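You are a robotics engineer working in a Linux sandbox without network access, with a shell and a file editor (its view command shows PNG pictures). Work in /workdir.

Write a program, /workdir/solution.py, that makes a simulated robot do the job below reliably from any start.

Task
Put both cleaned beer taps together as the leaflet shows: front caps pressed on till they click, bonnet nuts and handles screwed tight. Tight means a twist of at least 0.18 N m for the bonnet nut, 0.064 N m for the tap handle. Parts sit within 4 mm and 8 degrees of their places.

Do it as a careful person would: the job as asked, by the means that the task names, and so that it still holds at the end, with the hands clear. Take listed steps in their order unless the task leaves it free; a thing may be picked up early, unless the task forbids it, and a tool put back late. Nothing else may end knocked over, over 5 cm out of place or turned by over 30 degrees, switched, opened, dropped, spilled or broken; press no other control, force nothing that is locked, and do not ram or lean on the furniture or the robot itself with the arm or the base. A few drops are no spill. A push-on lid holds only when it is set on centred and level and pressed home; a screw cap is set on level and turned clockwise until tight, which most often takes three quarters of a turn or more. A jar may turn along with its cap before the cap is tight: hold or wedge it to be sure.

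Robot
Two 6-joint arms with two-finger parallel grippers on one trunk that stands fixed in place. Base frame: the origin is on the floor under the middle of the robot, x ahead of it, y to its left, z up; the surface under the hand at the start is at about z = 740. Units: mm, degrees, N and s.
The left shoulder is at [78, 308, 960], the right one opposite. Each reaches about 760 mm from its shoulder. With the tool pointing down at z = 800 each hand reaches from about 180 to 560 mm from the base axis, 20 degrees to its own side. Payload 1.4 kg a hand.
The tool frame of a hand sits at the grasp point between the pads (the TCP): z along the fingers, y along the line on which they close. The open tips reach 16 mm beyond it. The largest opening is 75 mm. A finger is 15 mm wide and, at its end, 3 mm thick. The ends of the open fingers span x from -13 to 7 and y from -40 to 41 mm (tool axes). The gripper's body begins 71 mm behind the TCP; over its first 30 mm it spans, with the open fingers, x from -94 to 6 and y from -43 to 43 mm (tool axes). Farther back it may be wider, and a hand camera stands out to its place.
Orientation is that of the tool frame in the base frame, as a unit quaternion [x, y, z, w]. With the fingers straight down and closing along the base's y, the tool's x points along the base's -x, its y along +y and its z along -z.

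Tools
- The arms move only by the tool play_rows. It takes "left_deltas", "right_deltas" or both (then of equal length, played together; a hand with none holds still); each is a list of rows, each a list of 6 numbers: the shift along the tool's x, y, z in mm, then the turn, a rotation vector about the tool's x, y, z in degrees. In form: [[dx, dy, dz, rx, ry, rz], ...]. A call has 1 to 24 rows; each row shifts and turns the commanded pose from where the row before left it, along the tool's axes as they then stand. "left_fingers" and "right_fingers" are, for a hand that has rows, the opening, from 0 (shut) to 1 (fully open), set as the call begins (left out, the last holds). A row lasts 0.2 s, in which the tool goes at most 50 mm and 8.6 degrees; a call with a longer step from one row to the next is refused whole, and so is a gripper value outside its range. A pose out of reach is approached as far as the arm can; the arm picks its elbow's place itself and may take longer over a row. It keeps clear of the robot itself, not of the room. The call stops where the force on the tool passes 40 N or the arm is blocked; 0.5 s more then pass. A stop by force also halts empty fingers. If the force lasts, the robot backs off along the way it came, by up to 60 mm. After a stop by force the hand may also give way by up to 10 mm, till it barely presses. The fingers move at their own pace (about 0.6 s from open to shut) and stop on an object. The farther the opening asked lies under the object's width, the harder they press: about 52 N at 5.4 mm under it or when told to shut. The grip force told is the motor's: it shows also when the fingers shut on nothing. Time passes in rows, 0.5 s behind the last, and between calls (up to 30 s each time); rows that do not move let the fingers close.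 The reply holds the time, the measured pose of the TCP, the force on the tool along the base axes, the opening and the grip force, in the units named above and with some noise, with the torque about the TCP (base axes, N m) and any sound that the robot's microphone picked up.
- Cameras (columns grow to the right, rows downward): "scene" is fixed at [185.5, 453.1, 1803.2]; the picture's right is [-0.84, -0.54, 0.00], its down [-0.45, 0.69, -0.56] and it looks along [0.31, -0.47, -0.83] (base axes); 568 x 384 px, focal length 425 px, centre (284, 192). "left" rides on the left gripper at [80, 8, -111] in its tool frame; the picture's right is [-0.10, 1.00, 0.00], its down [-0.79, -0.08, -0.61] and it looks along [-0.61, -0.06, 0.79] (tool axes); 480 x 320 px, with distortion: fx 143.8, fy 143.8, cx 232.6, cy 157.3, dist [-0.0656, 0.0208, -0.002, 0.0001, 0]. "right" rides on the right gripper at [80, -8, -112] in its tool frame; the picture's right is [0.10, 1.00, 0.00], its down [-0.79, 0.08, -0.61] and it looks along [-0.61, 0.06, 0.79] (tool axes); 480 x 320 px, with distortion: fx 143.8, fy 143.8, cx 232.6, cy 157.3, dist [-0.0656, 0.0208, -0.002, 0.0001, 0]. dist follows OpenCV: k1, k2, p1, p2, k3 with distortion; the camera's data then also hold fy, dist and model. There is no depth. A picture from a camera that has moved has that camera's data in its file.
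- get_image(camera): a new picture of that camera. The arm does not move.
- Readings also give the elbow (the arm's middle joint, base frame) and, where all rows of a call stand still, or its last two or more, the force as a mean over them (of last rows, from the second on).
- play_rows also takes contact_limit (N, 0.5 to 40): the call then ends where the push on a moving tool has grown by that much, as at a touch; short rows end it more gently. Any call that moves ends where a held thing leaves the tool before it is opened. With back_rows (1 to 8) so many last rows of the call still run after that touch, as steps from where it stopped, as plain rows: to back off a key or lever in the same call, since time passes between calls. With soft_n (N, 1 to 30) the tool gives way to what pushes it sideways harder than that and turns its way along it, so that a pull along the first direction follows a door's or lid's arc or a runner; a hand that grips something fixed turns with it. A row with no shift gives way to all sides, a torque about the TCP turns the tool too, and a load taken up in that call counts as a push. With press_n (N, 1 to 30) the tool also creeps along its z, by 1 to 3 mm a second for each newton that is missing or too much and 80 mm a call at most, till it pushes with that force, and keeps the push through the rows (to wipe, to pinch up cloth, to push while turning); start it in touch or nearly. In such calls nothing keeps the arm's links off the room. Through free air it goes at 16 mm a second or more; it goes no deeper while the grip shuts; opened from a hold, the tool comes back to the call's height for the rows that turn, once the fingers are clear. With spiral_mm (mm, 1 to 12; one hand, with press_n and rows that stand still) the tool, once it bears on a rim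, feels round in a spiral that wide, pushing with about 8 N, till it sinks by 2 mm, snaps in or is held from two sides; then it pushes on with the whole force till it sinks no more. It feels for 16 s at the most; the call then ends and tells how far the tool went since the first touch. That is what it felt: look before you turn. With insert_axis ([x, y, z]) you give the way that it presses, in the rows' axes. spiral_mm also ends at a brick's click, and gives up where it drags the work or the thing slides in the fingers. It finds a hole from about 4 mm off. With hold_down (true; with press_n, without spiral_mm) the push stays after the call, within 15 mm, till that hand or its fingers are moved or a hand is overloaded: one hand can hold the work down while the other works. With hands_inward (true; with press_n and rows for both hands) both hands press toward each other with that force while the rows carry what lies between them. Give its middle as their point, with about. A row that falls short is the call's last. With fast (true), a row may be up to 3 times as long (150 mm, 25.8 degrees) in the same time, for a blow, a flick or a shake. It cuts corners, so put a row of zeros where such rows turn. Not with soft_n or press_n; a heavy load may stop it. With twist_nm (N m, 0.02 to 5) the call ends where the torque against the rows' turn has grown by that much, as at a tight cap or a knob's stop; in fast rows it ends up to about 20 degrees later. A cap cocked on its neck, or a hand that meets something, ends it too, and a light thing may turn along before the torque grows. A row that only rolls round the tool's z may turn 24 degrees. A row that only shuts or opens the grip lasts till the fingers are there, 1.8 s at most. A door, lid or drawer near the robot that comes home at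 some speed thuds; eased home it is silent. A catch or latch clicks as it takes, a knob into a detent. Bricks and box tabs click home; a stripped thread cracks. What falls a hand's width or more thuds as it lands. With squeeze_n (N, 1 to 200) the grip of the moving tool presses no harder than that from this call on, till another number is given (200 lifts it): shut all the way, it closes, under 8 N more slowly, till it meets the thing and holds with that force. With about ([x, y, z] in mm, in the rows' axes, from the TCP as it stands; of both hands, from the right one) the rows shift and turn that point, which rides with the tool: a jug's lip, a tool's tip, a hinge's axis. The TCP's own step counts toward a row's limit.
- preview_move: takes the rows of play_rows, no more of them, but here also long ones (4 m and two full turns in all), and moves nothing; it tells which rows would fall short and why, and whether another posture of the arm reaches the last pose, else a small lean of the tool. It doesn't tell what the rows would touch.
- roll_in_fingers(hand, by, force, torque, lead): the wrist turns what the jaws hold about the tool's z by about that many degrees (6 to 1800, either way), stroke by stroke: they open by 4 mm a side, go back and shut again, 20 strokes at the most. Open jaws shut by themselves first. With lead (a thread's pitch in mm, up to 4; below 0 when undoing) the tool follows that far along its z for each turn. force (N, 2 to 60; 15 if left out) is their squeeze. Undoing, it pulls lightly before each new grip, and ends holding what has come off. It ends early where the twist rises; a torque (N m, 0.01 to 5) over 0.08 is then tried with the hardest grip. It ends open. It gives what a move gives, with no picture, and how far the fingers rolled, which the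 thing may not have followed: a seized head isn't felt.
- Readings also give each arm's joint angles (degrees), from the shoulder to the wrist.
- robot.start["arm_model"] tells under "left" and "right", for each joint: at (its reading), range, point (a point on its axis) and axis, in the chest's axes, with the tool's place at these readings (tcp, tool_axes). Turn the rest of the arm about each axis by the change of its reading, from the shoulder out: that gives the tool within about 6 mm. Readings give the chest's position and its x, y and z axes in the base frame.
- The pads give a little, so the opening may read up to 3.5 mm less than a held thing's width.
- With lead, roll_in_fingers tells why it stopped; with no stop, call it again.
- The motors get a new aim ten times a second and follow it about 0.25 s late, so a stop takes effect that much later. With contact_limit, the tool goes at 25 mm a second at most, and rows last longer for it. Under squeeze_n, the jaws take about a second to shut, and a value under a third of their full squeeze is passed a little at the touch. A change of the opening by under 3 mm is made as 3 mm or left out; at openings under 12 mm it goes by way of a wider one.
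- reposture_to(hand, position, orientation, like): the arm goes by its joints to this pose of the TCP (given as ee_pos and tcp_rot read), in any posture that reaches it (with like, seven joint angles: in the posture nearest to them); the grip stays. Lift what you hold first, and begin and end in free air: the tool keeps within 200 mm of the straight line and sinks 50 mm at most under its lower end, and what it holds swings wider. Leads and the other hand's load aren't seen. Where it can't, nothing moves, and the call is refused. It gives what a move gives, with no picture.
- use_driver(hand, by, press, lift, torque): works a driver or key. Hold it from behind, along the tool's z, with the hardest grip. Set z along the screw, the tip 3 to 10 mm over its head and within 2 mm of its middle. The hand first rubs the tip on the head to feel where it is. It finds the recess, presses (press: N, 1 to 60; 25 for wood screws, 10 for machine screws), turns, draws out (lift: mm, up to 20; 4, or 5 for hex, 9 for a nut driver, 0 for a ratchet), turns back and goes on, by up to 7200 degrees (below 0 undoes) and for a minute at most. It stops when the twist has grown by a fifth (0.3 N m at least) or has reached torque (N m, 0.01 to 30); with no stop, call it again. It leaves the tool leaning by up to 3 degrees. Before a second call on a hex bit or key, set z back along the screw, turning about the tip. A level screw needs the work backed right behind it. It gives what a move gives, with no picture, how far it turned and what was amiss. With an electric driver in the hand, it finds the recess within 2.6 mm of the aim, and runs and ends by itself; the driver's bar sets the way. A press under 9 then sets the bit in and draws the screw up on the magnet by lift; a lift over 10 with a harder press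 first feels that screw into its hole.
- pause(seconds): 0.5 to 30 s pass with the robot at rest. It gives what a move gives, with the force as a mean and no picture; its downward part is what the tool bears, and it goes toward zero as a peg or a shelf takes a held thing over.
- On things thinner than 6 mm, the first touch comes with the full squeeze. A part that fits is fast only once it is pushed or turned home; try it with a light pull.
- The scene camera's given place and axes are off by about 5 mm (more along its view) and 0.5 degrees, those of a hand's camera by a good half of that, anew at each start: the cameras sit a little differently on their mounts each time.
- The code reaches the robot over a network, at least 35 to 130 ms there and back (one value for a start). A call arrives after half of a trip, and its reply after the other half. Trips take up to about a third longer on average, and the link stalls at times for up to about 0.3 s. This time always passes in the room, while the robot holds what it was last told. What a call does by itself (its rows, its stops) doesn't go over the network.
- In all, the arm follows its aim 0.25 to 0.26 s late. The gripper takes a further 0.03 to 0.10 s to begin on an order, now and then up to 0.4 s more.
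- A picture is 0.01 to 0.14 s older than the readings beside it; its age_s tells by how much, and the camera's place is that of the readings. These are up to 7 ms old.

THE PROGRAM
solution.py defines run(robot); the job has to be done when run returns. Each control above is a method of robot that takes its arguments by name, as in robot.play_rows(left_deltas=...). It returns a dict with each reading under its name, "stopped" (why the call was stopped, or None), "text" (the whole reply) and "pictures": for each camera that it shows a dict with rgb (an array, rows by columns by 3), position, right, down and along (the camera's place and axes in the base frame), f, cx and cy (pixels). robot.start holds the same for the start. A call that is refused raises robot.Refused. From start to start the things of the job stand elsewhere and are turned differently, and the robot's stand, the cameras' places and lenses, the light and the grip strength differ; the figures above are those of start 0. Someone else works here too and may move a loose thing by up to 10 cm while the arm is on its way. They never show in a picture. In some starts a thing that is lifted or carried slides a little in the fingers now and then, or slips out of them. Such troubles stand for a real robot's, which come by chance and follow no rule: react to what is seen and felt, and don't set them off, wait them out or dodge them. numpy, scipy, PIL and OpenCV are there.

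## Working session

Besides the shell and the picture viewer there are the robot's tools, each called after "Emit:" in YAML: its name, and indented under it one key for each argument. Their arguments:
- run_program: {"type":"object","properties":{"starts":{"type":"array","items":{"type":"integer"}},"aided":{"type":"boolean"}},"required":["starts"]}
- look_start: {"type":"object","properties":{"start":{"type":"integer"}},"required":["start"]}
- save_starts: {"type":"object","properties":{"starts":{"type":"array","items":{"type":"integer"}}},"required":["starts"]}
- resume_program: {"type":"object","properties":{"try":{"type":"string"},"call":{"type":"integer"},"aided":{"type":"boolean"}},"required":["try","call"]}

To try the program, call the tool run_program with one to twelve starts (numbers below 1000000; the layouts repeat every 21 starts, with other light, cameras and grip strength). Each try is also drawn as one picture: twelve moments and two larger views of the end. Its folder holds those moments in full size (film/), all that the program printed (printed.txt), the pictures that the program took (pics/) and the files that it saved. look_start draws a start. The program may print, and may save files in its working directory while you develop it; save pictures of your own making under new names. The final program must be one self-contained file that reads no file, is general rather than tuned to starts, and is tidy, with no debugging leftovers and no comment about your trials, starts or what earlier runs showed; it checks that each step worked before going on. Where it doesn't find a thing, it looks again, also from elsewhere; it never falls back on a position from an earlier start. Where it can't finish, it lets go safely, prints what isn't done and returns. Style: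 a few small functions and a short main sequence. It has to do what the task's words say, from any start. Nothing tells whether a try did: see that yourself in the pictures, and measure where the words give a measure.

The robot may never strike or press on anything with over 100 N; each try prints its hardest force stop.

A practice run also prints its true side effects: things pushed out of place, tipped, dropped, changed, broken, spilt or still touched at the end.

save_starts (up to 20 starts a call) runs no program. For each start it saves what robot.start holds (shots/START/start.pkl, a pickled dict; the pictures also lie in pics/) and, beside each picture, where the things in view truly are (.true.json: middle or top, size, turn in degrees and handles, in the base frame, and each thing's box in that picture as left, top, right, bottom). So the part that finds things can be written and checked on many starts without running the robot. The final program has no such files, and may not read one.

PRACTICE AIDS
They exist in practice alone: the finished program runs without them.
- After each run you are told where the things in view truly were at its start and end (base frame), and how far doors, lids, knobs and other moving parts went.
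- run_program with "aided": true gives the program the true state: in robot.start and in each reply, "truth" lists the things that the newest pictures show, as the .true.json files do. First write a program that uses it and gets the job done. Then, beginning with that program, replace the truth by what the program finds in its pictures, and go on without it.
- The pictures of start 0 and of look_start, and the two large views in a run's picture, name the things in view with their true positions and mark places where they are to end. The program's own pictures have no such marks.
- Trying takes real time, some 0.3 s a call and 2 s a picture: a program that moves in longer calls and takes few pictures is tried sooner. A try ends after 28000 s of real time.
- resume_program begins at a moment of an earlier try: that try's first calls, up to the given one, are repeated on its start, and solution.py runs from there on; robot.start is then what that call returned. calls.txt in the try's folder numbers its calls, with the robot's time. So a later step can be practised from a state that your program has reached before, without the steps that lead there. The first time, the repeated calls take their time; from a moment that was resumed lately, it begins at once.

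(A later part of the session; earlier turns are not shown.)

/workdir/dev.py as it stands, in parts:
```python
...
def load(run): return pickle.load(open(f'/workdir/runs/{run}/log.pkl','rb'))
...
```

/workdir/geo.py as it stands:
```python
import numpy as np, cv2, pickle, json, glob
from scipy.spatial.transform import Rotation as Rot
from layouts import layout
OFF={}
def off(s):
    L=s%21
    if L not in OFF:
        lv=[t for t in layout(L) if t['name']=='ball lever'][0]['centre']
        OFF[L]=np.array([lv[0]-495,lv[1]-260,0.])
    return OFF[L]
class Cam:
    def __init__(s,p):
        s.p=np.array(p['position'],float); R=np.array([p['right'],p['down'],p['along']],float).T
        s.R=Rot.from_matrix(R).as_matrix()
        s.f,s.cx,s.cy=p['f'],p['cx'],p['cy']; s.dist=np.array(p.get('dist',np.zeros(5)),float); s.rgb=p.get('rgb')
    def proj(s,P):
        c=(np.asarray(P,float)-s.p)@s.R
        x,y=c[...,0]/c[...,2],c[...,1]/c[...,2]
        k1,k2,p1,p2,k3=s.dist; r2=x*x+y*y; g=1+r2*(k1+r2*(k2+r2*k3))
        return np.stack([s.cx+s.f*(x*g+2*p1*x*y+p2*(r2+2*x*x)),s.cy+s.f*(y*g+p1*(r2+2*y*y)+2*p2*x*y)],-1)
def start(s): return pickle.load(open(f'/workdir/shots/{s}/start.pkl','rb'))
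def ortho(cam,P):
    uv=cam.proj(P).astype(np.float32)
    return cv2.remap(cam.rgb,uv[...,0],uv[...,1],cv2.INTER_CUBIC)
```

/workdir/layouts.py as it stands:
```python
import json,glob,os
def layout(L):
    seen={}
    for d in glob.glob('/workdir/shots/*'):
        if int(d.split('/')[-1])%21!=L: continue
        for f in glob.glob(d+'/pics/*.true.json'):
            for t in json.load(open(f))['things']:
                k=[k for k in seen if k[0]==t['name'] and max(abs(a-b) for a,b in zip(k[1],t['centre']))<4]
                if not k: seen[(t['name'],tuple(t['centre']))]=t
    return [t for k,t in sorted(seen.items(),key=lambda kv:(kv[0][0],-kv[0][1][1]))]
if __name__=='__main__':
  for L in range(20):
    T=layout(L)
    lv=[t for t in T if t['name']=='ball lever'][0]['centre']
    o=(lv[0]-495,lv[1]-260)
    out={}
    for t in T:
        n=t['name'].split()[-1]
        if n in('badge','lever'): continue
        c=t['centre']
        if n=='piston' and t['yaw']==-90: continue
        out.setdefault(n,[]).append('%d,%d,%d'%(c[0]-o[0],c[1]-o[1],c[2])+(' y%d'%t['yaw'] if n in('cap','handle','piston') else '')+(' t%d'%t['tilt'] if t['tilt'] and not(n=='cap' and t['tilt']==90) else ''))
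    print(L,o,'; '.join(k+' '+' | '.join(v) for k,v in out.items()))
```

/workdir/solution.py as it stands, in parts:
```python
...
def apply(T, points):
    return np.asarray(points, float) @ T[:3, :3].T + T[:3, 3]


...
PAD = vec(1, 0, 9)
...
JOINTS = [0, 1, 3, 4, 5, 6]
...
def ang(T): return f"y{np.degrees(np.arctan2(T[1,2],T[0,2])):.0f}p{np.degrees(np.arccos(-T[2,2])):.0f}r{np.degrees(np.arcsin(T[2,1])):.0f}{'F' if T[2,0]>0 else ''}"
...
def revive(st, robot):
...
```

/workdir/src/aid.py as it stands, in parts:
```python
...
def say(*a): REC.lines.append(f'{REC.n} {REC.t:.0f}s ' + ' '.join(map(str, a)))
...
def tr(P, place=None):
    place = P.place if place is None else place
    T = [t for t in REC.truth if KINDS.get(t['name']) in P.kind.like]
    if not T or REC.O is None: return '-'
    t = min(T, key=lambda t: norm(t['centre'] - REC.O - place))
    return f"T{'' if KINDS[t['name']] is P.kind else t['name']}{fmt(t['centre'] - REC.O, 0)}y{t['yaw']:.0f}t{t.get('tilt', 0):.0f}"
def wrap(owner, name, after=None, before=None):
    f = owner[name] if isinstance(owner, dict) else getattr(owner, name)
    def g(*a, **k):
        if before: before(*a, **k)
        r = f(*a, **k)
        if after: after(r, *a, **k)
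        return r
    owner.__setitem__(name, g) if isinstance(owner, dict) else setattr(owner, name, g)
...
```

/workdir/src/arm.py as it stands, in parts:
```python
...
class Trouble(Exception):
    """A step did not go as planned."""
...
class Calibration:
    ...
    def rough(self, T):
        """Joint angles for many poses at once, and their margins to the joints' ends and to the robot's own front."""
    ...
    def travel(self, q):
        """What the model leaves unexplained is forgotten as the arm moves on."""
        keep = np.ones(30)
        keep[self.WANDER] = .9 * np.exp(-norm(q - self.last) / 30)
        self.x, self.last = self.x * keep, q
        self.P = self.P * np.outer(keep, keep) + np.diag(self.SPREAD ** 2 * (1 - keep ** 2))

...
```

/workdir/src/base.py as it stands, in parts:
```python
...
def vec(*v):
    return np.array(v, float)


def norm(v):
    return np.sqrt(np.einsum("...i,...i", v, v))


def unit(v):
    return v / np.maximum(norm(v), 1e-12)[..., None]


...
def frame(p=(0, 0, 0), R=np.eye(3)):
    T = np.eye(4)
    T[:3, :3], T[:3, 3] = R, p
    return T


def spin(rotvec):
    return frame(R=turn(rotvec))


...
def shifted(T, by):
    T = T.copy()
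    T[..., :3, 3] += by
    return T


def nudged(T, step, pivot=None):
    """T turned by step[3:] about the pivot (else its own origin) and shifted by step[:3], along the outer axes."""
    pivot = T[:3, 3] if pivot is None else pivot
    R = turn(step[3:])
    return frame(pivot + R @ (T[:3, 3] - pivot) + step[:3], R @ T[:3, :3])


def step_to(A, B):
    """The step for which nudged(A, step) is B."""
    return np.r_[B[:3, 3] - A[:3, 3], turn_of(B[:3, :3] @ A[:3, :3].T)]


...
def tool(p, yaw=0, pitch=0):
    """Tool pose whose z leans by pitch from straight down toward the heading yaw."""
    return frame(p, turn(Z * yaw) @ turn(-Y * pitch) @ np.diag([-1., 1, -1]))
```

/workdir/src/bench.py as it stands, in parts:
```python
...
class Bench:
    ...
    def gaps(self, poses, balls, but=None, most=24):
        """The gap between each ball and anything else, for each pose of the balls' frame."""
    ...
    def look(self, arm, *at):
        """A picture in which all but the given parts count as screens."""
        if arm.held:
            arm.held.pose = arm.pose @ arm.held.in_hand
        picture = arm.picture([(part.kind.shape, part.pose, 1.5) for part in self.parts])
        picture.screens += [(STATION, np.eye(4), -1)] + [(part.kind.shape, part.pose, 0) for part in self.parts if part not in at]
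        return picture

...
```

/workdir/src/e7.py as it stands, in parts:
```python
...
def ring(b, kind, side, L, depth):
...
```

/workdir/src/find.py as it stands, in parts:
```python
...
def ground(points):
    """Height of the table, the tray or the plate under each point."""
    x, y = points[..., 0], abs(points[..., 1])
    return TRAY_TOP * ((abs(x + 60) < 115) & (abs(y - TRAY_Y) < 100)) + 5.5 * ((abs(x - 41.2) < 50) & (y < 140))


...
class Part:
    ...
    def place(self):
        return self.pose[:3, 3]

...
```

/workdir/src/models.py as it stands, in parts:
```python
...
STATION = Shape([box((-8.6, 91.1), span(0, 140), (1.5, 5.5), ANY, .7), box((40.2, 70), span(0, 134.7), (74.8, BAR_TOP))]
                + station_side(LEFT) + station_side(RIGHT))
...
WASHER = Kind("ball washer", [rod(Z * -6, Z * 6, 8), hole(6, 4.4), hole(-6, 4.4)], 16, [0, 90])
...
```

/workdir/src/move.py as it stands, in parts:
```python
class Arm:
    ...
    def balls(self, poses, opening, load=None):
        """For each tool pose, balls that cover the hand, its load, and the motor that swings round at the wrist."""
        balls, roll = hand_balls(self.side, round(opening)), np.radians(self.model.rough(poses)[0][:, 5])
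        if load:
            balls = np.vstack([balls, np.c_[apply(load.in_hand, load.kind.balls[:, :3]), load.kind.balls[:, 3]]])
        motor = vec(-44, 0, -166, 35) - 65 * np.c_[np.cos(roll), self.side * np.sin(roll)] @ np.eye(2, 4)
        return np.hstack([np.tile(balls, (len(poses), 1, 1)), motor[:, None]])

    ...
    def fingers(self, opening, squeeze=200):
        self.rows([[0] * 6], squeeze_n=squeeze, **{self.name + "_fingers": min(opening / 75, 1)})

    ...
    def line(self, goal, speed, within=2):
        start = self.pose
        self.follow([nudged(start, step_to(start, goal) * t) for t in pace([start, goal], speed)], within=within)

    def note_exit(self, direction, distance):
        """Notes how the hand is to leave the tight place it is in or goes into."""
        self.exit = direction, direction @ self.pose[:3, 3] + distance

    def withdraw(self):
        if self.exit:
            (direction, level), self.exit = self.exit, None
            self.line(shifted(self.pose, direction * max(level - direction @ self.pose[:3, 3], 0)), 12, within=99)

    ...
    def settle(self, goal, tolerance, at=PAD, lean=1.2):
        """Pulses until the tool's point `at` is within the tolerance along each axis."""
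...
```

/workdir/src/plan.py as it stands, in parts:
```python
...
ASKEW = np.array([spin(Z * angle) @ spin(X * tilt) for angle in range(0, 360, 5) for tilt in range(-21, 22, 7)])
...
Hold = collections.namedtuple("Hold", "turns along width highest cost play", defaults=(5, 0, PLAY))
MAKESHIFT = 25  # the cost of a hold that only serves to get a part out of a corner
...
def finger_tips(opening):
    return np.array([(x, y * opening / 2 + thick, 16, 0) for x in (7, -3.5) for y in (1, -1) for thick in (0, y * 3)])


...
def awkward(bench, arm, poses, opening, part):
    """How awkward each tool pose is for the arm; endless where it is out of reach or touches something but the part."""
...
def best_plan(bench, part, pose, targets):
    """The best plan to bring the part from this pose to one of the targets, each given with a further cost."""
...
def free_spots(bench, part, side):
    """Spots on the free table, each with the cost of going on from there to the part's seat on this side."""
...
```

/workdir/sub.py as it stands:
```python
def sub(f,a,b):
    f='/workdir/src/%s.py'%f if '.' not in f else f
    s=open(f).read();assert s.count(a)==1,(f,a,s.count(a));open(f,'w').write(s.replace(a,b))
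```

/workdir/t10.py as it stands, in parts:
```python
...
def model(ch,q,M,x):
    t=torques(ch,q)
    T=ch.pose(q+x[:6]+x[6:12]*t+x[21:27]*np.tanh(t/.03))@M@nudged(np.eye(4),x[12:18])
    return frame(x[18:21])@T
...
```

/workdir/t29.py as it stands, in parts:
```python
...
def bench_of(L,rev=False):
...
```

```bash
cd /workdir; export OMP_NUM_THREADS=1 OPENBLAS_NUM_THREADS=1; head -12 runs/037_start318/dev.txt | cut -c1-160 | grep -v survey; cat > t102.py <<'E'
from dev import *
import solution as S
from solution import *
run=sys.argv[1];D=load(run)
st=D['states'][0] if 0 in D['states'] else load('037_start318')['states'][0]
b,steps=S.revive(st,None); a=b.arms[-1]
for l in D['log']:
    if int(sys.argv[2])<=l[0]<=int(sys.argv[3]):
        r=l[3]
        if 'pic' in r: T=r['pic'][2];print(l[0],'pic',apply(T,PAD).round(1),S.ang(T),[ (t['centre']-D['O']).round().tolist() for t in r['truth'] if t['name']=='ball washer'][:1])
        elif 'right_joint angles' in r: print(l[0],l[1][:4],len(l[2].get('right_deltas',[])),np.round(r['right_joint angles'],1)[JOINTS],np.round(r['right_ft_force']),r['right_gripper_width'])
E
python3 t102.py 037_start318 36 58
```

```text
41 101s   inspect ball lever sure [-59.9 359.8 46.5] [0.02 0.01 1.00] 0.36 T[-60 360 48]y-90t0
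49 121s   inspect front cap sure [-85.2 312.2 24.1] [-0.99 -0.11 0.00] 0.42 T[-85 312 23]y-85t90
56 135s   inspect ball washer sure [34.5 84.5 12.2] [0.00 0.01 1.00] 0.45 T[34 85 12]y96t0
56 135s cramped ball washer[34 84 12]
62 147s   inspect ball washer sure [33.6 84.9 11.9] [0.00 0.00 1.00] 0.43 T[34 85 12]y96t0
85 188s TROUBLE the fingers missed the part 0.00 [0.0 0.0 0.0]
89 194s cramped ball washer[33 85 12]
98 218s   inspect ball washer sure [41.7 86.0 12.0] [-0.00 0.00 1.00] 0.46 T[41 86 12]y111t0
98 218s TROUBLE no way to take the ball washer 0.38 [0.3 -0.2 -0.1]
100 223s cramped ball washer[42 86 12]
106 233s   inspect ball washer sure [41.1 85.7 12.3] [-0.01 0.00 1.00] 0.42 T[41 86 12]y111t0
36 play 0 [-52.5 -12.1 113.8  57.6  82.1 -19.6] [-1.  1. -1.] 75.1
37 pic [-37.7 330.6  79.5] y-31p10r-0 [[34.0, 85.0, 12.0]]
38 play 0 [-52.5 -12.1 113.7  57.6  82.1 -19.5] [-1.  2. -1.] 75.1
39 pic [  5.5 362.2 105.4] y10p20r-0 [[34.0, 85.0, 12.0]]
40 play 0 [-52.5 -12.1 113.7  57.6  82.1 -19.5] [-2.  2. -1.] 75.1
41 pic [-29.3 378.1  80.7] y48p10r-0 [[34.0, 85.0, 12.0]]
42 play 0 [-52.5 -12.1 113.6  57.6  82.1 -19.5] [ 0.  2. -1.] 75.1
43 play 0 [-52.5 -12.1 113.6  57.6  82.1 -19.5] [-2.  1. -1.] 75.1
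44 pic [-91.  278.9  51.2] y-80p39r0 [[34.0, 85.0, 12.0]]
45 repo 0 [-52.5 -12.1 113.6  57.6  82.1 -19.5] [-1.  2. -0.] 75.1
46 play 0 [-52.5 -12.1 113.5  57.6  82.1 -19.5] [-1.  1. -2.] 75.1
47 pic [-21.6 291.8  71.5] y-10p30r0 [[34.0, 85.0, 12.0]]
48 play 0 [-52.5 -12.1 113.5  57.6  82.1 -19.5] [-1.  1. -1.] 75.1
49 pic [-61.5 318.   63.6] y40p60r0 [[34.0, 85.0, 12.0]]
50 play 0 [-52.5 -12.  113.5  57.6  82.1 -19.5] [-2.  2. -1.] 75.1
51 play 0 [-52.5 -12.  113.5  57.6  82.1 -19.5] [-1.  2. -1.] 75.1
52 pic [ -7.9 143.8  76.9] y-59p60r0 [[34.0, 85.0, 12.0]]
53 play 0 [-52.5 -12.  113.4  57.6  82.1 -19.5] [0. 1. 0.] 75.1
54 pic [-27.1 121.6 120.2] y-40p69r0 [[34.0, 85.0, 12.0]]
55 play 0 [-52.5 -12.  113.4  57.6  82.1 -19.5] [-0. -0.  1.] 75.1
56 pic [-32.6 111.2  77.2] y-30p60r-0 [[34.0, 85.0, 12.0]]
57 play 0 [-52.5 -12.  113.4  57.6  82.1 -19.5] [-0.  2.  0.] 75.1
58 pic [ -8.6 143.3  78.8] y-59p60r0 [[34.0, 85.0, 12.0]]
```

```bash
cd /workdir; export OMP_NUM_THREADS=1 OPENBLAS_NUM_THREADS=1; python3 t102.py 037_start318 63 87; head -1 runs/037_start318/dev.txt | cut -c1-500; cat v.py | head -20
```

```text
63 play 1 [-52.4 -12.  113.4  57.6  82.1 -19.4] [ 1. -0.  1.] 21.8
64 play 0 [-52.4 -12.  113.4  57.5  82.1 -19.4] [0. 0. 0.] 21.8
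65 play 24 [ 34.4  32.3  80.4  52.4 115.3 -60.5] [-4. -3. -0.] 21.8
66 play 19 [ 54.8  68.7  51.7  40.  125.7 -88.8] [ 0.  0. -1.] 21.8
67 pic [-4.8 89.3 63. ] y-7p40r-21F [[34.0, 85.0, 12.0]]
68 repo 0 [ 54.8  68.7  51.7  40.  125.7 -88.8] [ 0. -1. -1.] 21.8
69 play 7 [ 53.1  75.9  43.   40.7 125.7 -90.3] [-1. -2.  0.] 21.8
70 pic [16.3 88.6 39.1] y-8p40r-21F [[34.0, 85.0, 12.0]]
71 play 6 [ 51.8  80.6  36.8  41.2 125.1 -91.8] [-1. -3. -0.] 21.8
72 play 3 [ 51.8  81.3  35.2  42.2 125.6 -91.2] [-5. -7.  1.] 21.8
73 play 3 [ 52.   82.   33.8  43.3 126.  -90.9] [ 2.  3. -0.] 21.8
74 play 3 [ 51.9  82.2  33.5  44.5 125.1 -91. ] [ 1. -0.  0.] 21.8
75 play 3 [ 51.8  82.3  33.3  44.  125.1 -91. ] [-2. -3.  0.] 21.8
76 pic [30.4 86.3 23. ] y-9p40r-20F [[35.0, 85.0, 12.0]]
77 play 3 [ 51.7  81.4  35.5  42.3 124.7 -91.5] [ 4.  6. -0.] 21.8
78 play 3 [ 51.6  81.5  35.3  42.4 124.6 -91.5] [1. 3. 1.] 21.8
79 play 3 [ 51.6  81.5  35.3  42.4 124.5 -91.7] [1. 1. 1.] 22.0
80 play 3 [ 51.6  81.4  35.3  42.4 124.4 -91.7] [ 1.  2. -0.] 22.0
81 play 3 [ 51.5  81.4  35.3  42.5 124.1 -91.7] [1. 2. 1.] 22.0
82 play 3 [ 51.4  81.2  35.6  42.3 123.9 -91.5] [ 3.  8. -0.] 21.8
83 play 3 [ 51.3  80.8  36.   42.3 123.3 -91.5] [5. 7. 0.] 21.8
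84 play 3 [ 51.3  81.   35.8  42.3 123.4 -92. ] [-1. -1. -1.] 21.8
85 play 1 [ 51.5  80.8  35.6  42.6 124.1 -91.9] [-2.  1.  1.] 0.0
86 repo 0 [ 51.5  80.8  35.6  42.6 124.1 -91.9] [-0.  1.  0.] 0.0
87 repo 0 [ 51.5  80.7  35.8  42.5 124.1 -91.9] [ 2.  2. -0.] 0.0
34 55s survey handle[12 -240 58]0.71 badge[12 -340 48]0.64 badge[12 260 48]0.63 piston[-129 -239 28]0.58 piston[-133 360 29]0.57 lever[-60 -240 48]0.50 lever[-60 360 47]0.41 handle[-5 315 21]0.60 nut[-41 -291 22]0.57 nut[-95 243 22]0.52 washer[-88 -62 6]0.64 collar[-173 -279 16]0.60 collar[115 332 6]0.59 cap[-128 -325 23]0.48 cap[-85 312 23]0.37 washer[35 85 11]0.38
"""v.py RUN zoom half call call ...: crops round the part looked at"""
from dev import *
use('base','vision','models','arm','move','find')
ims=[];run=sys.argv[1];sc=float(sys.argv[2]);h=int(sys.argv[3])
for n in sys.argv[4:]:
    if '_' in n: run=n;continue
    p=pic(run,int(n.rstrip('o')));c=p.at[0][1][:3,3] if p.at else apply(p.tool,PAD)
    items=([(k.shape,T,(0,255,0)) for k,T in p.at]+[(STATION,np.eye(4))]) if n[-1]=='o' else []
    keep=p.screens;p.screens=p.screens[:1]
    ims.append(label(show(p,items,sc,around(p,c,h) if h else None),f'{run[4:]} {p.n}'))
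sheet(ims,max(1,int(1500//ims[0].shape[1])))
```

```bash
cd /workdir; export OMP_NUM_THREADS=1 OPENBLAS_NUM_THREADS=1; python3 v.py 037_start318 3 80 54 56o 58 70 76 76o
```

```text
(no output)
```

View /workdir/pics/a.png

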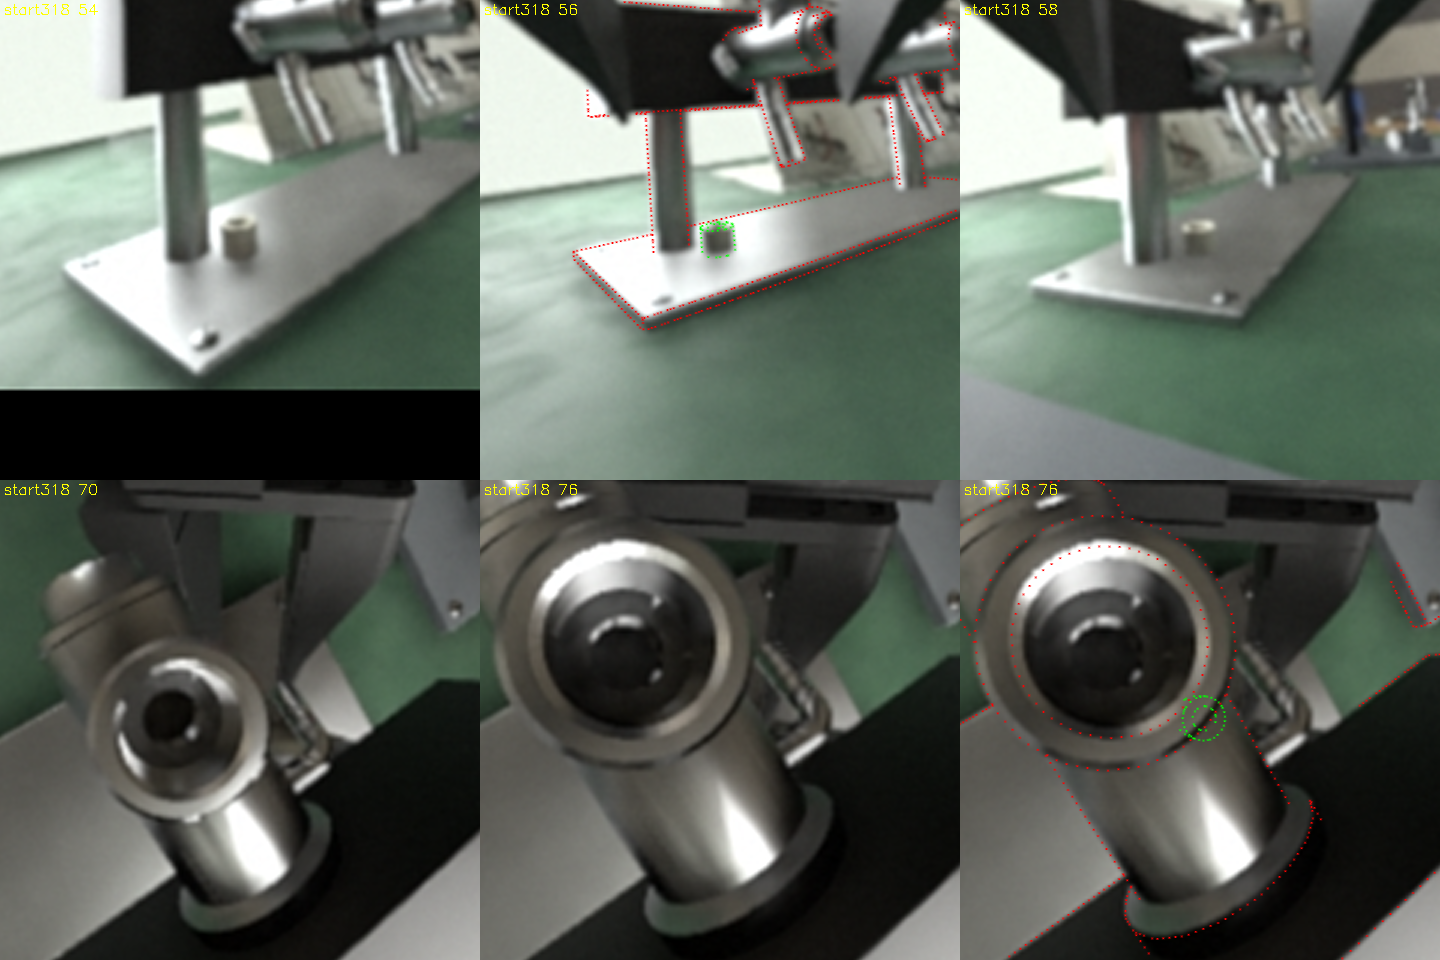

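```bash
cd /workdir; export OMP_NUM_THREADS=1 OPENBLAS_NUM_THREADS=1; cp -r src old/src12; sed -n 1,98p src/base.py | grep -A4 '^def \(tool\|shifted\|unit\|between\|pace\|norm\)'; cat > e.py <<'E'
from sub import sub
sub('plan','''ASKEW = np.array([spin(Z * angle) @ spin(X * tilt) for angle in range(0, 360, 5) for tilt in range(-21, 22, 7)])
''','''RAKES = np.array([tool((0, 0, 0), yaw, pitch) @ spin(Z * roll)
                  for yaw in range(-100, 101, 10) for pitch in range(30, 66, 5) for roll in range(0, 360, 30)])
''')
sub('plan',''', Hold(ASKEW, 3, ring.width, 6, MAKESHIFT, 6)]''',''']''')
sub('plan','''def plan_strokes(''','''def plan_drawing(bench, part):
    """The arm and the tool poses (start, over the part, on it, end) with which shut fingers best draw it into the open."""
    back, tips = -unit(RAKES[:, :3, 2] * (1, 1, 0)), RAKES[:, :3, :3] @ finger_tips(0)[:, :3].T
    top = vec(*part.place[:2], apply(part.pose, part.kind.corners)[:, 2].max())
    touch = shifted(RAKES, top - back * 7 - np.c_[tips[:, :2].mean(2), tips[:, 2].min(1)])
    ways = np.stack([shifted(touch, back * out + Z * up) for out, up in ((60, 30), (0, 6), (0, 0), (60, 0))], 1)
    hemmed = 20 - STATION.gaps(top + back * 60 + Z * 80, 100).clip(0, 100) / 5
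    costs = {arm: awkward(bench, arm, ways, 0, part).mean(1) + hemmed for arm in bench.arms.values()}
    arm = min(costs, key=lambda arm: costs[arm].min())
    if costs[arm].min() == np.inf:
        raise Trouble(f"no way to get at the {part.kind.name}")
    return arm, ways[costs[arm].argmin()]


def plan_strokes(''')
E
PYTHONPATH=. python3 e.py; cat > t103.py <<'E'
from t29 import *
b=bench_of(3);p=min([q for q in b.parts if q.kind is WASHER],key=lambda q:norm(q.place-(35,86,12)))
def go(p):
    t=time.time();c=best_plan(b,p,p.pose,free_spots(b,p,1)).cost
    try:
        a,w=plan_drawing(b,p);q,m=a.model.rough(w);e=w[3]@frame((2,0,16))
        Q=Part(p.kind,frame((*e[:2,3],ground(e[:3,3])+6)));c2=best_plan(b,Q,Q.pose,free_spots(b,Q,1)[:1]).cost
        print(p.place,round(min(c,999)),a.name,ang(w[0]),q[2].round(),m.min().round(),b.gaps(w,a.balls(w,0),p).min(1).round(1),awkward(b,a,w,0,p).round(),e[:3,3].round(),round(min(c2,999)))
    except Trouble as e: print(p.place,c,e)
for xy in ((34,85),(41,86),(34,60),(30,20),(50,0),(50,-60),(34,-85),(75,120),(75,60),(10,58)):
    p.pose=frame((*xy,11.5));go(p)
E
python3 t103.py
```

```text
def norm(v):
    return np.sqrt(np.einsum("...i,...i", v, v))


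def unit(v):
    return v / np.maximum(norm(v), 1e-12)[..., None]


def turn(rotvec):
--
def shifted(T, by):
    T = T.copy()
    T[..., :3, 3] += by
    return T

--
def pace(poses, speed):
    """Places on a way through the poses (1.5 is midway between the second and third), at most speed apart, eased."""
    steps = [step_to(A, B) for A, B in zip(poses, poses[1:])]
    ends = np.cumsum([0] + [max(norm(s[:3]), norm(s[3:]) * 5.5, .01) for s in steps])
    eased = np.sin(np.linspace(-np.pi / 2, np.pi / 2, int(ends[-1] / speed * 1.5) + 3)[1:]) / 2 + .5
--
def between(keys, places):
    return np.transpose([np.interp(places, range(len(keys)), column) for column in np.transpose(keys)])


def tool(p, yaw=0, pitch=0):
    """Tool pose whose z leans by pitch from straight down toward the heading yaw."""
    return frame(p, turn(Z * yaw) @ turn(-Y * pitch) @ np.diag([-1., 1, -1]))


[34.  85.  11.5] 999 left y-40p45r-38F [ 14.  48. 111. -21.  72. 101.] 14.0 [10.5  6.4  6.4  5. ] [7. 7. 7. 8.] [ -7. 119.  21.] 16
[41.  86.  11.5] 999 right y-10p45r-21F [ 52.  80.  40.  34. 129. -97.] 4.0 [22.7  2.7  2.7  6.4] [5. 9. 9. 6.] [-11.  95.  22.] 999
[34.  60.  11.5] 999 left y-30p55r-55F [ 19.  50. 116. -40.  81.  84.] 31.0 [24.   1.8  1.8 13.4] [11. 14. 14. 11.] [-12.  86.  20.] 999
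[30.  20.  11.5] 999 left y10p45r21F [  45.   58.   88.    3.  125. -105.] 10.0 [24.   1.3  4.   2.4] [ 5. 12.  7.  8.] [-22.  11.  22.] 18
[50.   0.  11.5] 999 left y-30p65r65 [ 38.  59. 109. -52.  97. -87.] 21.0 [ 5.6  4.4  5.4 13.4] [14. 15. 15. 15.] [ 4. 27. 20.] 21
[ 50.  -60.   11.5] 999 right y20p65r65 [ 22.  56. 118. -60.  91.  91.] 13.0 [11.3  2.8  2.8  9.1] [15. 16. 15. 15.] [  0. -78.  20.] 22
[ 34.  -85.   11.5] 999 left y10p45r21F [ 52.  78.  44.  32. 129. -97.] 6.0 [23.   4.5  6.4  6.4] [5. 7. 7. 5.] [-18. -94.  22.] 29
[ 75.  120.   11.5] 24 left y-90p35r0F [ 5. 75. 45. 57. 55. 96.] 4.0 [15.   2.   3.3 10.5] [6. 7. 6. 6.] [ 75. 173.  21.] 19
[75.  60.  11.5] inf no way to get at the ball washer
[10.  58.  11.5] 27 left y-60p65r52 [ 21.  49. 124. -52.  55. -79.] 28.0 [10.9  1.1  3.7  4.1] [11. 13. 11. 13.] [-16. 104.  22.] 31
```

```bash
cd /workdir; export OMP_NUM_THREADS=1 OPENBLAS_NUM_THREADS=1; grep -c 'plan_drawing\|RAKES' src/plan.py; grep -c 'draw_out' src/job.py; grep -n 'ASKEW\|MAKESHIFT' src/*.py | cut -c1-160; cat src/e16.py; cat mk.sh
```

```text
4
0
src/plan.py:17:MAKESHIFT = 25  # the cost of a hold that only serves to get a part out of a corner
src/plan.py:21:         LEVER: [Hold(SPINS, 22, 8, 7), Hold(SPINS, 8, 8, 7, 8), Hold(SPINS, -11, 16, 6, 16), Hold(SKEW, -11, 16, 6, MAKESHIFT)],
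src/plan.py:125:    holds = [hold for hold in HOLDS[part.kind] if hold.cost < MAKESHIFT or isinstance(targets[0][1], Spot)]
STOP = 0
#!/bin/sh
cd /workdir/src; for f in base vision models arm move find bench plan job "$@"; do cat $f.py; done > ../solution.py; cd ..; python3 -c "import ast;ast.parse(open('solution.py').read())" && wc -l solution.py
```

```bash
cd /workdir; export OMP_NUM_THREADS=1 OPENBLAS_NUM_THREADS=1; cat > e.py <<'E'
from sub import sub
sub('job','''def pick(bench, part, plan):''','''def draw_out(bench, part):
    """Lays the shut fingers on a part that the jaws cannot get at, and draws it into the open."""
    arm, (start, over, on, end) = plan_drawing(bench, part)
    arm.withdraw()
    arm.fingers(0)
    bench.travel(arm, start)
    bench.look(arm)
    arm.note_exit(unit((start - over)[:3, 3]), 0)
    arm.line(nudged(over, step_to(over, start) * .25), 10)
    bench.look(arm)
    arm.settle(over, 2, lean=2)
    for pose in (on, end):
        arm.line(shifted(pose, -Z * 6), 4)
    arm.line(start, 10)
    arm.exit, bench.stale = None, True


def pick(bench, part, plan):''')
sub('job','''    if arm is None:
        raise Trouble(f"no way to take the {kind.name}")
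''','''    if arm is None:
        if part.place[2] < 40 and not part.in_holder:
            draw_out(bench, part)
        raise Trouble(f"the jaws could not get at the {kind.name}")
''')
sub('plan','''    hemmed = 20 - STATION.gaps(top + back * 60 + Z * 80, 100).clip(0, 100) / 5
''','''    hemmed = -STATION.gaps(top + back * 65 + Z * 80, 100).clip(0, 100) / 3
''')
sub('plan','((60, 30), (0, 6), (0, 0), (60, 0))','((65, 30), (0, 6), (0, 0), (65, 0))')
sub('aid','''    wrap(G, 'cramped',''','''    wrap(G, 'plan_drawing', lambda r, b, p: say('  draw', r[0].name, ang(r[1][0]), tr(p)))
    wrap(G, 'draw_out', lambda r, b, p: say('  drawn', tr(p)))
    wrap(G, 'cramped',''')
E
PYTHONPATH=. python3 e.py; python3 t103.py; python3 t29.py 14 9 19 4 | cut -c1-170
```

```text
[34.  85.  11.5] 999 left y-40p45r-38F [ 14.  48. 111. -21.  72. 101.] 14.0 [14.3  6.4  6.4  5.1] [7. 7. 7. 8.] [-11. 122.  21.] 32
[41.  86.  11.5] 999 right y-10p45r-21F [ 52.  80.  40.  34. 129. -97.] 4.0 [24.   2.7  2.7  6.4] [5. 9. 9. 5.] [-16.  96.  22.] 999
[34.  60.  11.5] 999 left y-30p55r-55F [ 19.  50. 116. -40.  81.  84.] 31.0 [24.   1.8  1.8 13.4] [11. 14. 14. 11.] [-16.  89.  20.] 999
[30.  20.  11.5] 999 left y10p45r21F [  45.   58.   88.    3.  125. -105.] 10.0 [24.   1.3  4.   6.4] [ 5. 12.  7.  5.] [-27.  10.  22.] 17
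[50.   0.  11.5] 999 left y-30p65r65 [ 38.  59. 109. -52.  97. -87.] 20.0 [ 4.4  4.4  5.4 13.4] [15. 15. 15. 15.] [-0. 29. 20.] 21
[ 50.  -60.   11.5] 999 right y20p65r65 [ 22.  56. 118. -60.  91.  91.] 12.0 [14.8  2.8  2.8  9.1] [15. 16. 15. 15.] [ -5. -80.  20.] 22
[ 34.  -85.   11.5] 999 right y20p60r49 [ 20.  47. 122. -49.  90.  60.] 25.0 [18.6  6.1  6.6  7.9] [9. 9. 9. 9.] [ -21. -105.   22.] 19
[ 75.  120.   11.5] 24 left y-90p35r0F [ 5. 75. 45. 57. 55. 96.] 4.0 [15.   2.   3.3 10.5] [7. 7. 6. 6.] [ 75. 178.  21.] 17
[75.  60.  11.5] inf no way to get at the ball washer
[10.  58.  11.5] 27 left y-60p65r52 [ 21.  49. 124. -52.  55. -79.] 28.0 [13.4  1.1  3.7  6.6] [11. 13. 11. 12.] [-19. 108.  22.] 18
L9 8s
  CRAMPED right ball washer [47 -192 8] [-0.0 1.0 0.0] | 43 r g20 w12 y1p10r-0>y45p40r-0 to [-160 0][0.7 -0.7 0.0]t0
L19 9s
  CRAMPED left ball washer [-28 12 8] [-1.0 0.0 0.0] | 29 l g8 w16 y0p50r0>y90p18r0F to [-160 120][0.0 0.0 1.0]t-22
L4 12s
  CRAMPED left brass collar [139 28 6] [0.0 0.0 1.0] | 30 l g18 w20 [0 95 95]y-70p50r0>y-40p50r0 to [-160 0][0.0 0.0 1.0]t0
  right front cap [-152 -332 20] [-0.0 0.0 -1.0] | 23 r g5 w26.5 y91p35r-0F>y77p57r-20 to [-160 0][0.0 1.0 0.0]t0 | 5 l g3 w26.5 y-90p45r-0>y0p45r-0
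```

```bash
cd /workdir; export OMP_NUM_THREADS=1 OPENBLAS_NUM_THREADS=1; cat > e.py <<'E'
from sub import sub
sub('plan','back * 65 + Z * 80','back * 90 + Z * 80')
sub('plan','((65, 30), (0, 6), (0, 0), (65, 0))','((90, 35), (0, 6), (0, 0), (90, 0))')
sub('job','step_to(over, start) * .25','step_to(over, start) * .2')
E
PYTHONPATH=. python3 e.py; python3 t103.py | head -3; ./mk.sh aid e16
```

```text
[34.  85.  11.5] 999 left y-30p35r-30F [ 17.  45. 107.  -6.  83. 109.] 6.0 [24.   0.9  4.9  7.8] [ 7. 13.  9.  7.] [-38. 126.  21.] 16
[41.  86.  11.5] 999 left y-30p40r-34F [ 16.  46. 110. -15.  81. 109.] 6.0 [24.   0.7  0.7  4.5] [ 8. 10. 10.  9.] [-31. 127.  21.] 16
[34.  60.  11.5] 999 left y-30p55r-55F [ 19.  50. 116. -40.  81.  84.] 29.0 [24.   1.8  1.8  6.3] [11. 14. 14. 11.] [-38. 101.  20.] 16
1775 solution.py
```

Emit:
run_program:
  starts: [339,360,381,402,423,444]
  aided: true

```text
start 339: the program ran to its end; ended at 760 s after 313 calls; force stops 0; side effects: none; picture: runs/038_start339/film.png
truly, at the start (base frame, mm): valve piston middle [372.0, 360.0, 767.0], turned -90.0 degrees; ball lever middle [445.0, 360.0, 788.0], turned -90.0 degrees; ball washer middle [539.0, 86.0, 752.0], turned 96.0 degrees; beer badge middle [517.0, 260.0, 787.0], turned -90.0 degrees; valve piston middle [375.0, -240.0, 767.0], turned -90.0 degrees; ball lever middle [445.0, -240.0, 788.0], turned -90.0 degrees; ball washer middle [416.0, -62.0, 746.0], turned -149.0 degrees; brass collar middle [332.0, -279.0, 756.0], turned -93.0 degrees; water badge middle [517.0, -340.0, 787.0], turned -90.0 degrees; front cap middle [420.0, 312.0, 763.0], turned -85.0 degrees; bonnet nut middle [410.0, 243.0, 761.0], turned -88.0 degrees; tap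 handle middle [499.0, 315.0, 761.0], turned -97.0 degrees; front cap middle [377.0, -326.0, 763.0], turned -60.0 degrees; bonnet nut middle [465.0, -291.0, 761.0], turned -127.0 degrees; tap handle middle [517.0, -240.0, 797.0], turned -90.0 degrees
truly, at the end (base frame, mm): valve piston middle [372.0, 360.0, 767.0], turned -90.0 degrees; ball lever middle [445.0, 360.0, 788.0], turned -90.0 degrees; brass collar middle [621.0, 333.0, 746.0], turned -155.0 degrees; beer badge middle [517.0, 260.0, 787.0], turned -90.0 degrees; valve piston middle [375.0, -240.0, 767.0], turned -90.0 degrees; ball lever middle [445.0, -240.0, 788.0], turned -90.0 degrees; ball washer middle [416.0, -62.0, 746.0], turned -149.0 degrees; brass collar middle [332.0, -279.0, 756.0], turned -93.0 degrees; water badge middle [517.0, -340.0, 787.0], turned -90.0 degrees; front cap middle [420.0, 312.0, 763.0], turned -85.0 degrees; bonnet nut middle [402.0, 255.0, 761.0], turned -92.0 degrees; tap handle middle [499.0, 315.0, 761.0], turned -97.0 degrees; front cap middle [377.0, -326.0, 763.0], turned -60.0 degrees; bonnet nut middle [465.0, -291.0, 761.0], turned -127.0 degrees; tap handle middle [517.0, -240.0, 797.0], turned -90.0 degrees
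Trouble: the jaws could not get at the ball washer
Trouble: the jaws could not get at the ball washer
Trouble: the jaws could not get at the ball washer
Trouble: the jaws could not get at the ball washer
real 1038 cpu 149

start 360: the program ran to its end; ended at 507 s after 206 calls; force stops 0; side effects: none; picture: runs/038_start360/film.png
truly, at the start (base frame, mm): valve piston middle [372.0, 360.0, 767.0], turned -90.0 degrees; ball lever middle [445.0, 360.0, 788.0], turned -90.0 degrees; brass collar middle [621.0, 333.0, 746.0], turned -155.0 degrees; beer badge middle [517.0, 260.0, 787.0], turned -90.0 degrees; valve piston middle [375.0, -240.0, 767.0], turned -90.0 degrees; ball lever middle [445.0, -240.0, 788.0], turned -90.0 degrees; ball washer middle [416.0, -62.0, 746.0], turned -149.0 degrees; brass collar middle [332.0, -279.0, 756.0], turned -93.0 degrees; water badge middle [517.0, -340.0, 787.0], turned -90.0 degrees; front cap middle [420.0, 312.0, 763.0], turned -85.0 degrees; bonnet nut middle [410.0, 243.0, 761.0], turned -88.0 degrees; tap handle middle [499.0, 315.0, 761.0], turned -97.0 degrees; front cap middle [377.0, -326.0, 763.0], turned -60.0 degrees; bonnet nut middle [465.0, -292.0, 761.0], turned -127.0 degrees; tap handle middle [517.0, -240.0, 797.0], turned -90.0 degrees
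truly, at the end (base frame, mm): valve piston middle [372.0, 360.0, 767.0], turned -90.0 degrees; ball lever middle [445.0, 360.0, 788.0], turned -90.0 degrees; ball washer middle [512.0, 90.0, 752.0], turned 99.0 degrees; brass collar middle [621.0, 333.0, 746.0], turned -155.0 degrees; beer badge middle [517.0, 260.0, 787.0], turned -90.0 degrees; valve piston middle [375.0, -240.0, 767.0], turned -90.0 degrees; ball lever middle [445.0, -240.0, 788.0], turned -90.0 degrees; ball washer middle [416.0, -62.0, 746.0], turned -149.0 degrees; brass collar middle [332.0, -279.0, 756.0], turned -93.0 degrees; water badge middle [517.0, -340.0, 787.0], turned -90.0 degrees; front cap middle [420.0, 312.0, 763.0], turned -85.0 degrees; bonnet nut middle [410.0, 243.0, 761.0], turned -88.0 degrees; tap handle middle [499.0, 315.0, 761.0], turned -97.0 degrees; front cap middle [377.0, -326.0, 763.0], turned -60.0 degrees; bonnet nut middle [465.0, -292.0, 761.0], turned -127.0 degrees; tap handle middle [517.0, -240.0, 797.0], turned -90.0 degrees
Trouble: the jaws could not get at the ball washer
Trouble: the jaws could not get at the ball washer
Trouble: the jaws could not get at the ball washer
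real 670 cpu 130

start 381: the program ran to its end; ended at 757 s after 308 calls; force stops 0; side effects: none; picture: runs/038_start381/film.png
truly, at the start (base frame, mm): valve piston middle [372.0, 360.0, 767.0], turned -90.0 degrees; ball lever middle [445.0, 360.0, 788.0], turned -90.0 degrees; ball washer middle [539.0, 85.0, 752.0], turned 96.0 degrees; brass collar middle [621.0, 333.0, 746.0], turned -155.0 degrees; beer badge middle [517.0, 260.0, 787.0], turned -90.0 degrees; valve piston middle [375.0, -240.0, 767.0], turned -90.0 degrees; ball lever middle [445.0, -240.0, 788.0], turned -90.0 degrees; ball washer middle [416.0, -62.0, 746.0], turned -149.0 degrees; brass collar middle [332.0, -279.0, 756.0], turned -93.0 degrees; water badge middle [517.0, -340.0, 787.0], turned -90.0 degrees; front cap middle [420.0, 312.0, 763.0], turned -85.0 degrees; bonnet nut middle [410.0, 243.0, 761.0], turned -88.0 degrees; tap handle middle [499.0, 315.0, 761.0], turned -97.0 degrees; front cap middle [377.0, -326.0, 763.0], turned -60.0 degrees; bonnet nut middle [465.0, -292.0, 761.0], turned -127.0 degrees; tap handle middle [517.0, -240.0, 797.0], turned -90.0 degrees
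truly, at the end (base frame, mm): valve piston middle [372.0, 360.0, 767.0], turned -90.0 degrees; ball lever middle [445.0, 360.0, 788.0], turned -90.0 degrees; ball washer middle [500.0, 105.0, 754.0], turned 49.0 degrees; brass collar middle [621.0, 333.0, 746.0], turned -155.0 degrees; beer badge middle [517.0, 260.0, 787.0], turned -90.0 degrees; valve piston middle [375.0, -240.0, 767.0], turned -90.0 degrees; ball lever middle [445.0, -240.0, 788.0], turned -90.0 degrees; ball washer middle [416.0, -62.0, 746.0], turned -149.0 degrees; brass collar middle [332.0, -279.0, 756.0], turned -93.0 degrees; water badge middle [517.0, -340.0, 787.0], turned -90.0 degrees; front cap middle [420.0, 312.0, 763.0], turned -85.0 degrees; bonnet nut middle [400.0, 255.0, 761.0], turned -91.0 degrees; tap handle middle [499.0, 315.0, 761.0], turned -97.0 degrees; front cap middle [377.0, -326.0, 763.0], turned -60.0 degrees; bonnet nut middle [465.0, -292.0, 761.0], turned -127.0 degrees; tap handle middle [517.0, -240.0, 797.0], turned -90.0 degrees
Trouble: the jaws could not get at the ball washer
Trouble: the jaws could not get at the ball washer
Trouble: the jaws could not get at the ball washer
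Trouble: the jaws could not get at the ball washer
Trouble: no way to get at the ball washer
Trouble: the ball washer is not where it seemed to be
real 1001 cpu 163

start 402: the program ran to its end; ended at 785 s after 313 calls; force stops 0; side effects: none; picture: runs/038_start402/film.png
truly, at the start (base frame, mm): valve piston middle [372.0, 360.0, 767.0], turned -90.0 degrees; ball lever middle [445.0, 360.0, 788.0], turned -90.0 degrees; brass collar middle [621.0, 333.0, 746.0], turned -155.0 degrees; beer badge middle [517.0, 260.0, 787.0], turned -90.0 degrees; valve piston middle [375.0, -240.0, 767.0], turned -90.0 degrees; ball lever middle [445.0, -240.0, 788.0], turned -90.0 degrees; brass collar middle [332.0, -279.0, 756.0], turned -93.0 degrees; water badge middle [517.0, -340.0, 787.0], turned -90.0 degrees; front cap middle [420.0, 312.0, 763.0], turned -85.0 degrees; bonnet nut middle [410.0, 243.0, 761.0], turned -88.0 degrees; tap handle middle [499.0, 315.0, 761.0], turned -97.0 degrees; front cap middle [377.0, -326.0, 763.0], turned -60.0 degrees; bonnet nut middle [465.0, -292.0, 761.0], turned -127.0 degrees; tap handle middle [517.0, -240.0, 797.0], turned -90.0 degrees
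truly, at the end (base frame, mm): valve piston middle [372.0, 360.0, 767.0], turned -90.0 degrees; ball lever middle [445.0, 360.0, 788.0], turned -90.0 degrees; ball washer middle [507.0, 111.0, 752.0], turned 96.0 degrees; brass collar middle [621.0, 333.0, 746.0], turned -155.0 degrees; beer badge middle [517.0, 260.0, 787.0], turned -90.0 degrees; valve piston middle [375.0, -240.0, 767.0], turned -90.0 degrees; ball lever middle [445.0, -240.0, 788.0], turned -90.0 degrees; ball washer middle [416.0, -62.0, 746.0], turned -149.0 degrees; brass collar middle [332.0, -279.0, 756.0], turned -93.0 degrees; water badge middle [517.0, -340.0, 787.0], turned -90.0 degrees; front cap middle [420.0, 312.0, 763.0], turned -85.0 degrees; bonnet nut middle [409.0, 243.0, 761.0], turned -88.0 degrees; tap handle middle [499.0, 315.0, 761.0], turned -97.0 degrees; front cap middle [377.0, -326.0, 763.0], turned -60.0 degrees; bonnet nut middle [465.0, -292.0, 761.0], turned -127.0 degrees; tap handle middle [517.0, -240.0, 797.0], turned -90.0 degrees
Trouble: the front cap is not where it seemed to be
Trouble: the jaws could not get at the ball washer
Trouble: no way to get at the front cap
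Trouble: no way to get at the front cap
Trouble: no way to get at the front cap
Trouble: no way to get at the front cap
Trouble: the front cap is not where it seemed to be
Trouble: the jaws could not get at the ball washer
real 995 cpu 183

start 423: the program ran to its end; ended at 878 s after 357 calls; force stops 0; side effects: none; picture: runs/038_start423/film.png
truly, at the start (base frame, mm): valve piston middle [372.0, 360.0, 767.0], turned -90.0 degrees; ball lever middle [445.0, 360.0, 788.0], turned -90.0 degrees; brass collar middle [621.0, 333.0, 746.0], turned -155.0 degrees; beer badge middle [517.0, 260.0, 787.0], turned -90.0 degrees; valve piston middle [375.0, -240.0, 767.0], turned -90.0 degrees; ball lever middle [445.0, -240.0, 788.0], turned -90.0 degrees; brass collar middle [332.0, -279.0, 756.0], turned -93.0 degrees; water badge middle [517.0, -340.0, 787.0], turned -90.0 degrees; front cap middle [420.0, 312.0, 763.0], turned -85.0 degrees; bonnet nut middle [410.0, 243.0, 761.0], turned -88.0 degrees; tap handle middle [499.0, 315.0, 761.0], turned -97.0 degrees; front cap middle [377.0, -326.0, 763.0], turned -60.0 degrees; bonnet nut middle [465.0, -292.0, 761.0], turned -127.0 degrees; tap handle middle [517.0, -240.0, 797.0], turned -90.0 degrees
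truly, at the end (base frame, mm): valve piston middle [372.0, 360.0, 767.0], turned -90.0 degrees; ball lever middle [445.0, 360.0, 788.0], turned -90.0 degrees; ball washer middle [296.0, -3.0, 748.0], turned 45.0 degrees; brass collar middle [621.0, 333.0, 746.0], turned -155.0 degrees; beer badge middle [517.0, 260.0, 787.0], turned -90.0 degrees; valve piston middle [375.0, -240.0, 767.0], turned -90.0 degrees; ball lever middle [445.0, -240.0, 788.0], turned -90.0 degrees; ball washer middle [416.0, -62.0, 746.0], turned -149.0 degrees; brass collar middle [332.0, -279.0, 756.0], turned -93.0 degrees; water badge middle [517.0, -340.0, 787.0], turned -90.0 degrees; front cap middle [420.0, 312.0, 763.0], turned -85.0 degrees; bonnet nut middle [410.0, 243.0, 761.0], turned -88.0 degrees; tap handle middle [499.0, 315.0, 761.0], turned -97.0 degrees; front cap middle [377.0, -326.0, 763.0], turned -60.0 degrees; bonnet nut middle [465.0, -292.0, 761.0], turned -127.0 degrees; tap handle middle [517.0, -240.0, 797.0], turned -90.0 degrees
Trouble: the jaws could not get at the ball washer
Trouble: the jaws could not get at the ball washer
Trouble: the jaws could not get at the ball washer
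Trouble: the jaws could not get at the ball washer
Trouble: the jaws could not get at the ball washer
real 1149 cpu 146

start 444: the program ran to its end; ended at 629 s after 254 calls; force stops 0; side effects: none; picture: runs/038_start444/film.png
truly, at the start (base frame, mm): valve piston middle [372.0, 360.0, 767.0], turned -90.0 degrees; ball lever middle [445.0, 360.0, 788.0], turned -90.0 degrees; ball washer middle [539.0, 85.0, 752.0], turned 96.0 degrees; brass collar middle [621.0, 333.0, 746.0], turned -155.0 degrees; beer badge middle [517.0, 260.0, 787.0], turned -90.0 degrees; valve piston middle [375.0, -240.0, 767.0], turned -90.0 degrees; ball lever middle [445.0, -240.0, 788.0], turned -90.0 degrees; ball washer middle [416.0, -62.0, 746.0], turned -149.0 degrees; brass collar middle [332.0, -279.0, 756.0], turned -93.0 degrees; water badge middle [517.0, -340.0, 787.0], turned -90.0 degrees; front cap middle [420.0, 312.0, 763.0], turned -85.0 degrees; bonnet nut middle [410.0, 243.0, 761.0], turned -88.0 degrees; tap handle middle [499.0, 315.0, 761.0], turned -97.0 degrees; front cap middle [377.0, -326.0, 763.0], turned -60.0 degrees; bonnet nut middle [465.0, -292.0, 761.0], turned -127.0 degrees; tap handle middle [517.0, -240.0, 797.0], turned -90.0 degrees
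truly, at the end (base frame, mm): valve piston middle [372.0, 360.0, 767.0], turned -90.0 degrees; ball lever middle [445.0, 360.0, 788.0], turned -90.0 degrees; ball washer middle [506.0, 100.0, 752.0], turned 96.0 degrees; brass collar middle [621.0, 333.0, 746.0], turned -155.0 degrees; beer badge middle [517.0, 260.0, 787.0], turned -90.0 degrees; valve piston middle [375.0, -240.0, 767.0], turned -90.0 degrees; ball lever middle [445.0, -240.0, 788.0], turned -90.0 degrees; ball washer middle [416.0, -62.0, 746.0], turned -149.0 degrees; brass collar middle [332.0, -279.0, 756.0], turned -93.0 degrees; water badge middle [517.0, -340.0, 787.0], turned -90.0 degrees; front cap middle [420.0, 312.0, 763.0], turned -85.0 degrees; bonnet nut middle [410.0, 243.0, 761.0], turned -88.0 degrees; tap handle middle [499.0, 315.0, 761.0], turned -97.0 degrees; front cap middle [377.0, -326.0, 763.0], turned -60.0 degrees; bonnet nut middle [465.0, -292.0, 761.0], turned -127.0 degrees; tap handle middle [517.0, -240.0, 797.0], turned -90.0 degrees
Trouble: the jaws could not get at the ball washer
Trouble: the jaws could not get at the ball washer
Trouble: the jaws could not get at the ball washer
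Trouble: the jaws could not get at the ball washer
real 895 cpu 126
```

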